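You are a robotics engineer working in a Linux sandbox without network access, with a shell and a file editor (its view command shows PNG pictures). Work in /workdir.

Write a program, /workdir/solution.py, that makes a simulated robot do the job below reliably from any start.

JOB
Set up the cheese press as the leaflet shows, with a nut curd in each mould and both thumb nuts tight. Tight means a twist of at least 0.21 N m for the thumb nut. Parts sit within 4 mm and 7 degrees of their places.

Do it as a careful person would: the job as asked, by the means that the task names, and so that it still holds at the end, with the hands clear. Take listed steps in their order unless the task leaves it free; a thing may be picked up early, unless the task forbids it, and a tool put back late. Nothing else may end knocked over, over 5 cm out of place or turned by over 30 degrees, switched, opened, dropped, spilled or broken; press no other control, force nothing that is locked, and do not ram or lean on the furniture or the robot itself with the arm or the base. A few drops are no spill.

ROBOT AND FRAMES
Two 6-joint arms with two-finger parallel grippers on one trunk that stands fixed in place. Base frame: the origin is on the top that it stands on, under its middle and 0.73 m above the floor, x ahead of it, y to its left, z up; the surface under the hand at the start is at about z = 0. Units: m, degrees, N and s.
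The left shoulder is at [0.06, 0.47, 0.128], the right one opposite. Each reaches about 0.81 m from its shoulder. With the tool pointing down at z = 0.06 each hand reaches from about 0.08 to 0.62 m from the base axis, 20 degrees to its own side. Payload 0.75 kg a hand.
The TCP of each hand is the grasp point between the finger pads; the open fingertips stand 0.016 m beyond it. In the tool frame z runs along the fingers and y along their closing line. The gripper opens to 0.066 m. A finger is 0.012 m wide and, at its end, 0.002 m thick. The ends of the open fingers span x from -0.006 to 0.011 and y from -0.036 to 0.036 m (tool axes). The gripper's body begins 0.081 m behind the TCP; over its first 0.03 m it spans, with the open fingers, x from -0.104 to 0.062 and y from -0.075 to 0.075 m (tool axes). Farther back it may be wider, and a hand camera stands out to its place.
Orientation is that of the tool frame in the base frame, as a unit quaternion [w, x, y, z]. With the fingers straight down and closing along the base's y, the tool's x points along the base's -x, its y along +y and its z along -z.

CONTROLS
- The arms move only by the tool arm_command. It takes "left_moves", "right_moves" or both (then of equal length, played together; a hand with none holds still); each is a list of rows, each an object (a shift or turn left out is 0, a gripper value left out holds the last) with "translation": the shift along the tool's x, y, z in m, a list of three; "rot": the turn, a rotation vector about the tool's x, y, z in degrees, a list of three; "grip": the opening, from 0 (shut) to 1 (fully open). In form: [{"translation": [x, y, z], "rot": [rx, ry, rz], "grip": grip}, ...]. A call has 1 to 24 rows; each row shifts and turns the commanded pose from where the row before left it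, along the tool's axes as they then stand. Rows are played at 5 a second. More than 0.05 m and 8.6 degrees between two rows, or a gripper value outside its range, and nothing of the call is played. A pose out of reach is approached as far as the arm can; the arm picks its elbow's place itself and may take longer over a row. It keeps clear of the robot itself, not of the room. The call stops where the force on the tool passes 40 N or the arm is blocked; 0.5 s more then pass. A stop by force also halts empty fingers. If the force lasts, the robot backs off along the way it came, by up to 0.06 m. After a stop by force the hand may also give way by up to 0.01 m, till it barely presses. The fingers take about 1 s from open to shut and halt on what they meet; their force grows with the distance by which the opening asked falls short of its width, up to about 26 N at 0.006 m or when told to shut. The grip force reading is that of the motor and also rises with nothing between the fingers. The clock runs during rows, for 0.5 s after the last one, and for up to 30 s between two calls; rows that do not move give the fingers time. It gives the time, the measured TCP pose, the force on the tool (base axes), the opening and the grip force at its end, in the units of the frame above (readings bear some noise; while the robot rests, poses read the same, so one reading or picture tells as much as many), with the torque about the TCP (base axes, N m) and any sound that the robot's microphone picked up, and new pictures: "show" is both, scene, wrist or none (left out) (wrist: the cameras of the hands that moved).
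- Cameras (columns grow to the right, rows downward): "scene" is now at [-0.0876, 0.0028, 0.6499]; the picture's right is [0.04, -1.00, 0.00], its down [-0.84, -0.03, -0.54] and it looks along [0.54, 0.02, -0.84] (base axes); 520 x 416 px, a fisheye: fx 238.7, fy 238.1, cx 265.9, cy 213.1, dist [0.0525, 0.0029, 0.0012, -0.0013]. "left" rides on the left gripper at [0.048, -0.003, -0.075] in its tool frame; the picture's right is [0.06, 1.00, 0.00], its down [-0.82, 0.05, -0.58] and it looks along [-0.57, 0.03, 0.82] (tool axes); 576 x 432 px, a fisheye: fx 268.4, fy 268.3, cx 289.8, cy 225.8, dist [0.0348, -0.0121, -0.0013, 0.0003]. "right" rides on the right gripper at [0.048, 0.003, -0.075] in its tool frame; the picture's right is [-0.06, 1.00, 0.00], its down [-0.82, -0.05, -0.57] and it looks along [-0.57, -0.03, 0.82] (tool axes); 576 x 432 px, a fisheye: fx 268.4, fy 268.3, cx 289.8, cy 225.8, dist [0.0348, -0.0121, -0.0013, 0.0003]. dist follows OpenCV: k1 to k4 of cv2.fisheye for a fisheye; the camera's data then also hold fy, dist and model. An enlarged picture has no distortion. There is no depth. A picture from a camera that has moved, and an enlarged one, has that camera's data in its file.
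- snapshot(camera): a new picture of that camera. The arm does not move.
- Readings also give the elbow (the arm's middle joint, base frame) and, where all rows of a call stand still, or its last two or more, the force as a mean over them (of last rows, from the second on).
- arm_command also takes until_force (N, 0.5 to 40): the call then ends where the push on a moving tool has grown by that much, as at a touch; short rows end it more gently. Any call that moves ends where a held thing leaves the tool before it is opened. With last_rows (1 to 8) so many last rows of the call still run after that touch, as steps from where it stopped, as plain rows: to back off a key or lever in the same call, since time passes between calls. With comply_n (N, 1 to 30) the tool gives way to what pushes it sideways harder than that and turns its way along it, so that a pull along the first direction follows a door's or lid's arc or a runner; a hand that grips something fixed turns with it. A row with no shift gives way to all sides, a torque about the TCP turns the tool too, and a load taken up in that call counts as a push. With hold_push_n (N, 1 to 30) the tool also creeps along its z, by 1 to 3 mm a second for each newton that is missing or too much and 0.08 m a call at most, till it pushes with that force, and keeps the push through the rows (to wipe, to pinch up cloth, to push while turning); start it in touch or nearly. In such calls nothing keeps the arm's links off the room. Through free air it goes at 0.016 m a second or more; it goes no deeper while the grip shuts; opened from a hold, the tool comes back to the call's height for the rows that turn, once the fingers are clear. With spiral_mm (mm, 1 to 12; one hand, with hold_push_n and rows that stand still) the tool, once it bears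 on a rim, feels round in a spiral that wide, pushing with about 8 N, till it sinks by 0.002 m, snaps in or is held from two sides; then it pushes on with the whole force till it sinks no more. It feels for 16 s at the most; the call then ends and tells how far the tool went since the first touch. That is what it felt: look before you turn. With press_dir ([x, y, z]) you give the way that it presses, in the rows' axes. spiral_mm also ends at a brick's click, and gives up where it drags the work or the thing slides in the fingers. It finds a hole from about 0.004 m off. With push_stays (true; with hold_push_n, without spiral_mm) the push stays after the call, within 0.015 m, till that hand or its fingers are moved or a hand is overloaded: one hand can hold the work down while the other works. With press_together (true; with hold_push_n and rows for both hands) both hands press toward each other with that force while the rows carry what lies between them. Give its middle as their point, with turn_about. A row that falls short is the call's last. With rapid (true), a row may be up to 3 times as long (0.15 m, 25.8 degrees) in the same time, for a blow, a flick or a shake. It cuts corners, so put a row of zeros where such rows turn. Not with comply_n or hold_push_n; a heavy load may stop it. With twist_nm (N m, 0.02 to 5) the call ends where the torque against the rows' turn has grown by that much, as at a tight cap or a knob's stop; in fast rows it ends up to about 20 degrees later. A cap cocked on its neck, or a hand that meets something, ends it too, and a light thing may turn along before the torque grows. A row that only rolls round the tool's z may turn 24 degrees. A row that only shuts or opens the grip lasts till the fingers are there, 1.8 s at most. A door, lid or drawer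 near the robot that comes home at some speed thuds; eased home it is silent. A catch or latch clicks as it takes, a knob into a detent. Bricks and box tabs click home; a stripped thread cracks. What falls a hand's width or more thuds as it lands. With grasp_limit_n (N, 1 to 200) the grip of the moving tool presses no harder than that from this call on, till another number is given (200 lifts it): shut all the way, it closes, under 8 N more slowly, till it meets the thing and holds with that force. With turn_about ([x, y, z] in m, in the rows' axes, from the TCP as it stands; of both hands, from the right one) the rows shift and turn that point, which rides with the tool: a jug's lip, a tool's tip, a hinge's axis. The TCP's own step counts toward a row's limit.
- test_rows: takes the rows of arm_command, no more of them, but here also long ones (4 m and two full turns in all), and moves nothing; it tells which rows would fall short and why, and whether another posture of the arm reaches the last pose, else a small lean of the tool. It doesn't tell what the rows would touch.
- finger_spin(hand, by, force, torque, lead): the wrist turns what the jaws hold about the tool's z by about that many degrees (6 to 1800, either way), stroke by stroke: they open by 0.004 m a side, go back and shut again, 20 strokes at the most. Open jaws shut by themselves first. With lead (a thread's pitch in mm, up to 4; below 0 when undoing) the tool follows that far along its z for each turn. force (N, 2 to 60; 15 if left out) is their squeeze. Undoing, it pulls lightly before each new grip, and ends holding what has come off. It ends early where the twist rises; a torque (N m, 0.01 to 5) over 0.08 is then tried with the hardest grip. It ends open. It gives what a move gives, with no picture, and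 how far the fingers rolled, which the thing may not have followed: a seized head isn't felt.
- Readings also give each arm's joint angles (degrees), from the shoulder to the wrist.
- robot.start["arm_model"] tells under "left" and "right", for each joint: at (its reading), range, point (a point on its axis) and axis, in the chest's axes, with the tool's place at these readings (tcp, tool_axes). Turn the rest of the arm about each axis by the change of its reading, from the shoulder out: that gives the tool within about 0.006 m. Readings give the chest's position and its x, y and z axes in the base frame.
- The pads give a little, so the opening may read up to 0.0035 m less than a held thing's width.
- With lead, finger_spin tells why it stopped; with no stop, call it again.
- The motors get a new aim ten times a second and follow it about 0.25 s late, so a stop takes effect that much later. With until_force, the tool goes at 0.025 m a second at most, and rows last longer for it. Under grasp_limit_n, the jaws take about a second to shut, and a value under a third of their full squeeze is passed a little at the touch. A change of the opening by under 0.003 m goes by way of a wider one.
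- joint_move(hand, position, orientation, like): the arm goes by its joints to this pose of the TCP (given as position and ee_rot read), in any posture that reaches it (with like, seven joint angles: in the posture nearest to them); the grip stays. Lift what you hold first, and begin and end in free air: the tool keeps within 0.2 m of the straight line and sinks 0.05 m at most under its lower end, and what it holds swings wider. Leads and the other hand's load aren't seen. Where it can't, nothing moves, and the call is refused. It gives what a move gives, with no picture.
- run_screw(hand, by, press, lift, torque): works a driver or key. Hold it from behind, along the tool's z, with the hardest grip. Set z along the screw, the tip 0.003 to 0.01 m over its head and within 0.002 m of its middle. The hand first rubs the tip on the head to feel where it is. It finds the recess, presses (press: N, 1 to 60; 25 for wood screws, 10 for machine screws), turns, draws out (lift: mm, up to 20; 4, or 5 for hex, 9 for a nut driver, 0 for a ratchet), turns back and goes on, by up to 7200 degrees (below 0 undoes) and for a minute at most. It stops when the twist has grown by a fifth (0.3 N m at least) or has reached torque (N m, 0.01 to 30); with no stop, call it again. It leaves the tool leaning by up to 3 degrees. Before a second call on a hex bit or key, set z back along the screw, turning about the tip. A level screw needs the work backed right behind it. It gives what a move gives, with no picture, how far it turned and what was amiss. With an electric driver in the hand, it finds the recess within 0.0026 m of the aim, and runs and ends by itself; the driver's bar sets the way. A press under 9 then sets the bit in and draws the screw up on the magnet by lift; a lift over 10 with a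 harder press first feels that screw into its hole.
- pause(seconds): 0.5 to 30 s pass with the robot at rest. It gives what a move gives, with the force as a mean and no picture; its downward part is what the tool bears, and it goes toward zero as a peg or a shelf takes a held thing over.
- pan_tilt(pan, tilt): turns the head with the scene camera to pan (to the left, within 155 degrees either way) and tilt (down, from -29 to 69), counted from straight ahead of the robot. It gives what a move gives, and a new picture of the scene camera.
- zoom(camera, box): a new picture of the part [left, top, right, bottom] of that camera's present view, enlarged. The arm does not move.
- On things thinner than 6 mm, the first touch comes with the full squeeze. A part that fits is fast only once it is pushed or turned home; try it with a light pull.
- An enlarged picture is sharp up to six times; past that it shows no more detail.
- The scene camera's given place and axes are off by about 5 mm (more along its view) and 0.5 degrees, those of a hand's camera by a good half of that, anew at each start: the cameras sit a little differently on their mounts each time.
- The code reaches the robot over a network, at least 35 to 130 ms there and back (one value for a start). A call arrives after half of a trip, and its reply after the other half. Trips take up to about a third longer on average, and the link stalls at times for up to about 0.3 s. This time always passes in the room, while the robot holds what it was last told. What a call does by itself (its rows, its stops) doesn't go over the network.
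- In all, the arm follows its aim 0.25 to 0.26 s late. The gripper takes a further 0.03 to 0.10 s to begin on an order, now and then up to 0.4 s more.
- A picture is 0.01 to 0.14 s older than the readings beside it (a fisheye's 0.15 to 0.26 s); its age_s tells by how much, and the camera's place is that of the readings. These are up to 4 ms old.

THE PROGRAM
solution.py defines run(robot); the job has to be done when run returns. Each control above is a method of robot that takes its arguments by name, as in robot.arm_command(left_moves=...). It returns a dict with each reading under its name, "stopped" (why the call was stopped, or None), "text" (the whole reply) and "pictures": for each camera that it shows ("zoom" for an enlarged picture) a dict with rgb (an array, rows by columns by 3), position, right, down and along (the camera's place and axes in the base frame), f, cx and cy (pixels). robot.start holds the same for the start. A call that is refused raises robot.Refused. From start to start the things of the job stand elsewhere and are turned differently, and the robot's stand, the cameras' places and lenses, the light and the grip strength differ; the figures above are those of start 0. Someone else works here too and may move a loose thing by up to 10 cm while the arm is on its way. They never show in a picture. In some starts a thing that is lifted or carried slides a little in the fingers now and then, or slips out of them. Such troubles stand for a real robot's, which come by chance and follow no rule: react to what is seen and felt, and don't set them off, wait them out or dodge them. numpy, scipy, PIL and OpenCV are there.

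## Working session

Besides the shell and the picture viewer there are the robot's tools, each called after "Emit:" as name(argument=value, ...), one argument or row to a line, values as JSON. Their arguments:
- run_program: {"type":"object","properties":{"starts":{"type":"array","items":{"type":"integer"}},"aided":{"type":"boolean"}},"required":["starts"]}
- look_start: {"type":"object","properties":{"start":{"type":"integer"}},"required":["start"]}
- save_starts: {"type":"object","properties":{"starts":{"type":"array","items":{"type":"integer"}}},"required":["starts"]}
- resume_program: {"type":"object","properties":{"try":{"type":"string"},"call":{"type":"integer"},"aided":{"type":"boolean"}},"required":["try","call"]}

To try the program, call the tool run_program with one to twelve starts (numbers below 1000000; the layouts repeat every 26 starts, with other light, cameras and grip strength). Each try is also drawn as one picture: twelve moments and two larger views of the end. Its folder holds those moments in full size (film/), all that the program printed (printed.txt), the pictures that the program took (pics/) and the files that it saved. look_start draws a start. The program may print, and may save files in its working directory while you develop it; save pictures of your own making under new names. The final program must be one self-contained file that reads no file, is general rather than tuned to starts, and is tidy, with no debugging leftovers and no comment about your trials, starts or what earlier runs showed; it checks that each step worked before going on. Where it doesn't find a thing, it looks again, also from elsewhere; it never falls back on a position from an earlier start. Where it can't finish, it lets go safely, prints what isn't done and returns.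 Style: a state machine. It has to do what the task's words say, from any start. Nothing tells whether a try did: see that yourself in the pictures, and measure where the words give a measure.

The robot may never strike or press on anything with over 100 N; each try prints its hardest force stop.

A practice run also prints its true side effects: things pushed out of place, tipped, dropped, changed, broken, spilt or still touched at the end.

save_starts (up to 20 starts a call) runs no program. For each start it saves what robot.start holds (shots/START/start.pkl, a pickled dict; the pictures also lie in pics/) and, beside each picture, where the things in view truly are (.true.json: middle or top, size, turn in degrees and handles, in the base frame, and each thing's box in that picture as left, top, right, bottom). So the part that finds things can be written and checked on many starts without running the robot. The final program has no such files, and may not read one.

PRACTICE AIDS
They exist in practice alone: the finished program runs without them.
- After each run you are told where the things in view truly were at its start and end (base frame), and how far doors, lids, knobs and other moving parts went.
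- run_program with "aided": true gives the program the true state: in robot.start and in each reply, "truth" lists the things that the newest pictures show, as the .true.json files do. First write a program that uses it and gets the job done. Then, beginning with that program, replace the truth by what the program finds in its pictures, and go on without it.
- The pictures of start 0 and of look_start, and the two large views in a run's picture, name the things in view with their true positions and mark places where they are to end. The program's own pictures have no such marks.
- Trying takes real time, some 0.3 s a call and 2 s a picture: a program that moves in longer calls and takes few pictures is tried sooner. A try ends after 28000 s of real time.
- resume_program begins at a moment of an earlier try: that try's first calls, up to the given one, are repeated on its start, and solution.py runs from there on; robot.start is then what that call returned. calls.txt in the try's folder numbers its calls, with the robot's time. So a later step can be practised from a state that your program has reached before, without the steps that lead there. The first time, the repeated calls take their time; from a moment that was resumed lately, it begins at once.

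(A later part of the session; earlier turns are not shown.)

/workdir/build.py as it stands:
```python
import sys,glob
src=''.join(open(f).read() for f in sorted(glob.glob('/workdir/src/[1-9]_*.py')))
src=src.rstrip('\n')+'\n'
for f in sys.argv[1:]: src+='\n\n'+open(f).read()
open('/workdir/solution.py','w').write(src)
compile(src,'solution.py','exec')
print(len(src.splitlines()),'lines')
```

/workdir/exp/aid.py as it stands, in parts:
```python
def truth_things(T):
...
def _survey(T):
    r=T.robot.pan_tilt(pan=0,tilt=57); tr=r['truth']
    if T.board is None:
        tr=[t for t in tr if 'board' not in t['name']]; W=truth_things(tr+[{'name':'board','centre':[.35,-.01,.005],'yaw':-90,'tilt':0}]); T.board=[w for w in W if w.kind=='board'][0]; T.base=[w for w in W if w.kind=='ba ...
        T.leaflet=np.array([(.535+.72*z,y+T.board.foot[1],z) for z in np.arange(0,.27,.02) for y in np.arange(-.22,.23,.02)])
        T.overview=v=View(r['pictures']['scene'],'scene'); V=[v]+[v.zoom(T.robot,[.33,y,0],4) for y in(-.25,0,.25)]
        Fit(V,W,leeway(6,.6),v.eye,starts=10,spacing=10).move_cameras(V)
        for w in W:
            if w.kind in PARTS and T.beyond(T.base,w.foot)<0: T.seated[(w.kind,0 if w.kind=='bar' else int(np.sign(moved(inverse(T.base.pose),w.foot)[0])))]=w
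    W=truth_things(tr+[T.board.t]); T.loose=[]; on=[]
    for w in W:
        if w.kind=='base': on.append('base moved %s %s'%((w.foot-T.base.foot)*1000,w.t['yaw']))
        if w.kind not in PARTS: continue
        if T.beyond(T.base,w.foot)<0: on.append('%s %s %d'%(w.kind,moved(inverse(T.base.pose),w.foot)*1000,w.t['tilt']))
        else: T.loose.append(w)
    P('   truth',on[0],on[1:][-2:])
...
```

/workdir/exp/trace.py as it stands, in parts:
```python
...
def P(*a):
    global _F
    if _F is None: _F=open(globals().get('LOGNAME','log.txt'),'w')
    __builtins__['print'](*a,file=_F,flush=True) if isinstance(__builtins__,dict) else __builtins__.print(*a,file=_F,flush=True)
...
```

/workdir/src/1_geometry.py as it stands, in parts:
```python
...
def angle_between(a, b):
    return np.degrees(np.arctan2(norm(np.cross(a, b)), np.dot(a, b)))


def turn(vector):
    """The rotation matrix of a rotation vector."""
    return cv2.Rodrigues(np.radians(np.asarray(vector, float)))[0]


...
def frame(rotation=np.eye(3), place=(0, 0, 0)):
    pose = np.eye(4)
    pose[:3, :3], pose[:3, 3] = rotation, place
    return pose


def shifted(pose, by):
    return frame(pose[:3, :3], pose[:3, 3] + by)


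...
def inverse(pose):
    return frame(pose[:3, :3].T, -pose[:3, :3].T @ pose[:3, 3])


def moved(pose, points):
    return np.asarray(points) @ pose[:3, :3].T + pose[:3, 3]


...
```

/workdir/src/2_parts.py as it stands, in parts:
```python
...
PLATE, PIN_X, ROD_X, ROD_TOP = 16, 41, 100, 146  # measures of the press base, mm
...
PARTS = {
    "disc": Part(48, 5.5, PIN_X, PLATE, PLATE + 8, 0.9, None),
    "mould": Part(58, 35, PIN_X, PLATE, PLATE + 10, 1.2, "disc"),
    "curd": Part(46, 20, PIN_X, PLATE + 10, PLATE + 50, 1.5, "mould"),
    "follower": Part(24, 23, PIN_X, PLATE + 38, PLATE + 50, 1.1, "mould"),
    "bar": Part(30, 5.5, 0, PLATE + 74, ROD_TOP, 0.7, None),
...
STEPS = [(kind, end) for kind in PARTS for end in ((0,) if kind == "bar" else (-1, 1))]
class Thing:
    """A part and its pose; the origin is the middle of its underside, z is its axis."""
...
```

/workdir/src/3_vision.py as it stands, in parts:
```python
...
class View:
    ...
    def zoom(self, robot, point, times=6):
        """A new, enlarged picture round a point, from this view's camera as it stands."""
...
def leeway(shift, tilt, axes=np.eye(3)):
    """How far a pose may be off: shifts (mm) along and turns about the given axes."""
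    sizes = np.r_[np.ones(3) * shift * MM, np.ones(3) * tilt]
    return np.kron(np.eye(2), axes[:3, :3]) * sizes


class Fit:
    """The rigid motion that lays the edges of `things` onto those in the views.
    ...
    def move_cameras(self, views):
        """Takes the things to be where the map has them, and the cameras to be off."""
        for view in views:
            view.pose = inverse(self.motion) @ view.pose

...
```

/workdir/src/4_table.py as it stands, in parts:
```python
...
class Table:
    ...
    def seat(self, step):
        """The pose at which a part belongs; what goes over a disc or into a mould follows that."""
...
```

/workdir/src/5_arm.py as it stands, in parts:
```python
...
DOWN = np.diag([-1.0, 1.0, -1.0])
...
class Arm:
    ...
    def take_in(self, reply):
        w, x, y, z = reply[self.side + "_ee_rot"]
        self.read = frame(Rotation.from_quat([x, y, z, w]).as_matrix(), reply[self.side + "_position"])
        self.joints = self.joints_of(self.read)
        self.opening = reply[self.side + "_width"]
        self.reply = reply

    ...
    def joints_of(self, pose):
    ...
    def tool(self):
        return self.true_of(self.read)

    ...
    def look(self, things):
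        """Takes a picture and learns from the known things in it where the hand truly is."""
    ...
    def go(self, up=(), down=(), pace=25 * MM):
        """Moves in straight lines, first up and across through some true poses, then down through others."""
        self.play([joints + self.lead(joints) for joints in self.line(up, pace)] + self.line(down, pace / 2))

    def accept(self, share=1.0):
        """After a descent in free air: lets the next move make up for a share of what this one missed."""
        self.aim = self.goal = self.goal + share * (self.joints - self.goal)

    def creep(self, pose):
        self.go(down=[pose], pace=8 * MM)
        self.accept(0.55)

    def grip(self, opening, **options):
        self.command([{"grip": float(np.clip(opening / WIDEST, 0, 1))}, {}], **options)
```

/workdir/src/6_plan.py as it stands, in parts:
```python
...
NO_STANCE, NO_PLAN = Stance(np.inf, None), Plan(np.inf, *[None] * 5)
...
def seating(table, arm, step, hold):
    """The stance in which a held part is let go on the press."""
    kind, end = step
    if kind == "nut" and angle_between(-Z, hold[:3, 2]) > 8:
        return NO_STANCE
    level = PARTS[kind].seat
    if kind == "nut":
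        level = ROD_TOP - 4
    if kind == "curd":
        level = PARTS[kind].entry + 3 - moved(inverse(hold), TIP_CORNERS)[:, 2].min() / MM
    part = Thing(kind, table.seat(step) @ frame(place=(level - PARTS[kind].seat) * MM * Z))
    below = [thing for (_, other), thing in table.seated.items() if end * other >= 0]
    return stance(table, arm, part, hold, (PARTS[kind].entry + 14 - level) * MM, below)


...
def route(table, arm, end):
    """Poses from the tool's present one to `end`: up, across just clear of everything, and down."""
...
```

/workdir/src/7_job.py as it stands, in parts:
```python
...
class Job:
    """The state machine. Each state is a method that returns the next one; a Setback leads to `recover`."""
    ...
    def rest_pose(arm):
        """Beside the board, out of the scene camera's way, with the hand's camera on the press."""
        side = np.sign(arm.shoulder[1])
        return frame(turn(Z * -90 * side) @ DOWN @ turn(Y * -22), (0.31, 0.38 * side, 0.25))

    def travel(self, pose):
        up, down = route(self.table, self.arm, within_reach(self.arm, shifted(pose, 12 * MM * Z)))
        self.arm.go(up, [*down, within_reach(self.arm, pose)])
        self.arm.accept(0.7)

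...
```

```bash
cd /workdir && python3 - <<'E'
def sub(f,a,b):
    s=open(f).read(); assert s.count(a)==1,(f,a,s.count(a)); open(f,'w').write(s.replace(a,b))
sub('src/6_plan.py','''    if kind == "nut" and angle_between(-Z, hold[:3, 2]) > 8:
        return NO_STANCE
''','')
sub('src/6_plan.py','level = ROD_TOP - 4','level = ROD_TOP - 10')
E
cat > exp/nut.py <<'E'
def nut_truth(s,a):
    return [(np.array(t['centre'])*1000,t['yaw'],t['tilt']) for t in s.robot.snapshot(camera=a.side)['truth'] if ('thumb' in t['name'] or 'bar' in t['name'] or 'base' in t['name']) and t['centre'][2]>.05]
def nut_height(s,a,end):
    T=s.table; nut=T.seated['nut',end]; v=a.look(T.things)
    Fit([v],[t for t in T.press if t is not nut],leeway(.7,.2),nut.foot,[nut],starts=6).move_cameras([v])
    f=Fit([v],[nut],leeway([.2,.2,2],.2),nut.middle,T.press,starts=20)
    z=T.overview.zoom(s.robot,nut.foot); Fit([z],[t for t in T.press if t is not nut],leeway(.7,.1),nut.foot,[nut],starts=6).move_cameras([z])
    g=Fit([z],[nut],leeway([.2,.2,2],.2),nut.middle,T.press,starts=20)
    h=[moved(inverse(T.base.pose)@x.motion,nut.foot)[2]*1000 for x in(f,g)]
    nut.pose=f.motion@nut.pose
    P('   nut h',np.array(h),round(f.support,2),round(g.support,2),'tool',moved(inverse(T.seat(('nut',end))),a.tool[:3,3])*1000,np.degrees(a.tool[:2,2]),nut_truth(s,a))
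    return h[0]
def onto(s,a,end):
    T=s.table; seat=T.seat(('nut',end))
    tools=[seat@frame(turn(Z*y)@DOWN,Z*.008) for y in range(0,360,5)]
    goal=min(tools,key=lambda t:abs(a.joints_of(t)[5]+140))
    a.grip(.046); s.plan=s.plan._replace(arm=a); s.travel(shifted(goal,Z*.05))
    for h in(.040,.034,.02,.008,.002,0):
        nut_height(s,a,end); a.creep(shifted(goal,Z*h))
def raw(s,a,rows,**k):
    r=s.robot.arm_command(**{a.side+'_moves':rows},**k); a.take_in(r); return r
def stroke(s,a,by,tw):
    q=a.joints[5]; n=1+int(abs(by)/23.9)
    r=raw(s,a,[{'grip':0}]+[{'rot':[0,0,by/n]}]*n,twist_nm=tw,grasp_limit_n=200)
    d=a.joints[5]-q
    P('  stroke',round(d,1),a.opening,r[a.side+'_torque'],r[a.side+'_wrist_force'],r['clock'],r['stopped'])
    if not r['stopped']: d=by
    n=1+int(abs(d)/23.9)
    raw(s,a,[{'grip':.65}]+[{'rot':[0,0,-d/n]}]*n)
    return r['stopped']
def curve(s,a,end,lim,back=0):
    raw(s,a,[{'grip':0},{}],grasp_limit_n=200); q=a.joints[5]; tot=0
    for k in range(18):
        r=raw(s,a,[{'rot':[0,0,15]},{},{}]); tot+=15; P('    curve',round(a.joints[5]-q,1),r[a.side+'_torque'],r[a.side+'_wrist_force'],nut_truth(s,a) if k%3==0 else '')
        if abs(r[a.side+'_torque'][2])>lim: break
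    done=abs(r[a.side+'_torque'][2])>lim
    for k in range(back*done):
        r=raw(s,a,[{'rot':[0,0,-4]},{},{}]); tot-=4; P('    back',round(a.joints[5]-q,1),r[a.side+'_torque'],nut_truth(s,a) if k%2==0 else '')
    n=1+int(abs(tot)/23.9); raw(s,a,[{'grip':.65}]+[{'rot':[0,0,-tot/n]}]*n)
    return done
def off(s,a):
    a.accept(); a.go([shifted(a.tool,Z*.05)],pace=.01); a.go(*route(s.table,a,s.rest_pose(a)))
_rel=Job.release
def release(s):
    nxt=_rel(s); a=s.arm
    if s.kind=='nut' and s.plan.step:
        end=s.plan.step[1]; onto(s,a,end); both=not s.open_steps
        for k in range(14):
            h=nut_height(s,a,end)
            if h<127.2: break
            if stroke(s,a,280,.1): break
        if both:
            for k in range(6):
                d=curve(s,a,end,.25,10); nut_height(s,a,end)
                if d: break
            for k in range(3):
                if stroke(s,a,100,.25): break
            nut_height(s,a,end)
            off(s,a); a=[x for x in s.arms if x is not a][0]; onto(s,a,-end)
            for lim in(.25,.4,.6,.9):
                for k in range(3):
                    d=curve(s,a,-end,lim); nut_height(s,a,-end)
                    if d: break
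        off(s,a)
    return nxt
Job.release=release
E
python3 build.py exp/nut.py exp/aid.py exp/trace.py; head -3 runs/015_start5/calls.txt; grep -n pan_tilt runs/015_start5/calls.txt | tail -6
```

```text
1323 lines
1 3.5 s arm_command
2 7.3 s arm_command
3 8.4 s pan_tilt
346:346 459.1 s pan_tilt
386:386 505.8 s pan_tilt
439:439 570.1 s pan_tilt
488:488 940.9 s pan_tilt
516:516 992.7 s pan_tilt
567:567 1418.6 s pan_tilt
```

Emit:
resume_program(
  try="015_start5",
  call=439,
  aided=true,
)

```text
start 5: the program ran to its end; ended at 585 s after 10 calls; force stops 0; side effects: none; picture: runs/016_start5/film.png
truly, at the start (base frame, m): press base middle [0.305, -0.01, 0.083], turned -90.0 degrees; drain disc middle [0.192, 0.267, 0.015], turned 69.0 degrees; drain disc middle [0.194, -0.296, 0.015], turned 54.0 degrees; cheese mould middle [0.171, 0.165, 0.031], turned -23.0 degrees; cheese mould middle [0.192, -0.069, 0.035], turned -1.0 degrees; nut curd middle [0.43, 0.163, 0.024], turned -95.0 degrees; nut curd middle [0.435, -0.368, 0.024], turned 165.0 degrees; wooden follower middle [0.352, 0.294, 0.028], turned -120.0 degrees; wooden follower middle [0.281, -0.24, 0.028], turned -75.0 degrees; press spring middle [0.258, 0.363, 0.012], turned 88.0 degrees; press spring middle [0.269, -0.296, 0.022], turned 2.0 degrees; cross bar middle [0.425, -0.01, 0.016], turned -90.0 degrees; thumb nut middle [0.506, 0.329, 0.018], turned 129.0 degrees; thumb nut middle [0.491, -0.049, 0.018], turned 52.0 degrees; green prep board middle [0.35, -0.01, 0.005], turned -90.0 degrees; leaflet middle [0.623, -0.01, 0.133], turned -90.0 degrees
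truly, at the end (base frame, m): press base middle [0.305, -0.01, 0.083], turned -90.0 degrees; cheese mould middle [0.305, -0.051, 0.051], turned -143.0 degrees; cheese mould middle [0.306, 0.03, 0.051], turned 10.0 degrees; wooden follower middle [0.306, 0.03, 0.082], turned -110.0 degrees; wooden follower middle [0.305, -0.051, 0.082], turned -90.0 degrees; press spring middle [0.305, 0.09, 0.124], turned 79.0 degrees; press spring middle [0.306, -0.109, 0.124], turned -6.0 degrees; cross bar middle [0.305, -0.01, 0.106], turned -90.0 degrees; thumb nut middle [0.506, 0.329, 0.018], turned 129.0 degrees; thumb nut middle [0.491, -0.049, 0.018], turned 52.0 degrees; cream cloth middle [0.357, 0.5, 0.009], its own corners [[0.234, 0.405, 0.001], [0.241, 0.556, 0.001], [0.479, 0.601, 0.001], [0.478, 0.44, 0.001]], 43% lying open; red cloth middle [0.34, -0.514, 0.005], its own corners [[0.475, -0.444, 0.001], [0.468, -0.589, 0.001], [0.217, -0.615, 0.001], [0.21, -0.478, 0.001]], 56% lying open
choose: no disc is to be seen
```

```bash
cd /workdir && python3 - <<'E'
def sub(f,a,b):
    s=open(f).read(); assert s.count(a)==1,(f,a,s.count(a)); open(f,'w').write(s.replace(a,b))
sub('exp/aid.py','''    W=truth_things(tr+[T.board.t])''','''        K=list(PARTS); top=max([K.index(k) for k,_ in T.seated],default=0)
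        for st in STEPS:
            if K.index(st[0])<top and st not in T.seated: T.seated[st]=Thing(st[0],T.seat(st))
    W=truth_things(tr+[T.board.t])''')
E
python3 build.py exp/nut.py exp/aid.py exp/trace.py
```

```text
1326 lines
```

Emit:
resume_program(
  try="015_start5",
  call=439,
  aided=true,
)

```text
start 5: the program ran to its end; ended at 1067 s after 453 calls; force stops 0; side effects: none; picture: runs/017_start5/film.png
truly, at the start (base frame, m): press base middle [0.305, -0.01, 0.083], turned -90.0 degrees; drain disc middle [0.192, 0.267, 0.015], turned 69.0 degrees; drain disc middle [0.194, -0.296, 0.015], turned 54.0 degrees; cheese mould middle [0.171, 0.165, 0.031], turned -23.0 degrees; cheese mould middle [0.192, -0.069, 0.035], turned -1.0 degrees; nut curd middle [0.43, 0.163, 0.024], turned -95.0 degrees; nut curd middle [0.435, -0.368, 0.024], turned 165.0 degrees; wooden follower middle [0.352, 0.294, 0.028], turned -120.0 degrees; wooden follower middle [0.281, -0.24, 0.028], turned -75.0 degrees; press spring middle [0.258, 0.363, 0.012], turned 88.0 degrees; press spring middle [0.269, -0.296, 0.022], turned 2.0 degrees; cross bar middle [0.425, -0.01, 0.016], turned -90.0 degrees; thumb nut middle [0.506, 0.329, 0.018], turned 129.0 degrees; thumb nut middle [0.491, -0.049, 0.018], turned 52.0 degrees; green prep board middle [0.35, -0.01, 0.005], turned -90.0 degrees; leaflet middle [0.623, -0.01, 0.133], turned -90.0 degrees
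truly, at the end (base frame, m): press base middle [0.304, -0.009, 0.083], turned -90.0 degrees; cheese mould middle [0.304, -0.05, 0.051], turned -143.0 degrees; cheese mould middle [0.305, 0.031, 0.051], turned 10.0 degrees; wooden follower middle [0.304, 0.031, 0.082], turned -110.0 degrees; wooden follower middle [0.304, -0.05, 0.082], turned -90.0 degrees; press spring middle [0.303, 0.091, 0.123], turned 76.0 degrees; press spring middle [0.304, -0.109, 0.127], turned 37.0 degrees; cross bar middle [0.304, -0.009, 0.107], turned -90.0 degrees; thumb nut middle [0.304, 0.091, 0.143], turned 17.0 degrees; thumb nut middle [0.304, -0.109, 0.147], turned 160.0 degrees; cream cloth middle [0.357, 0.5, 0.009], its own corners [[0.234, 0.405, 0.001], [0.241, 0.556, 0.001], [0.479, 0.601, 0.001], [0.478, 0.44, 0.001]], 43% lying open; red cloth middle [0.34, -0.514, 0.005], its own corners [[0.475, -0.444, 0.001], [0.468, -0.589, 0.001], [0.217, -0.615, 0.001], [0.21, -0.478, 0.001]], 56% lying open; green prep board middle [0.349, -0.01, 0.005], turned -90.0 degrees
```

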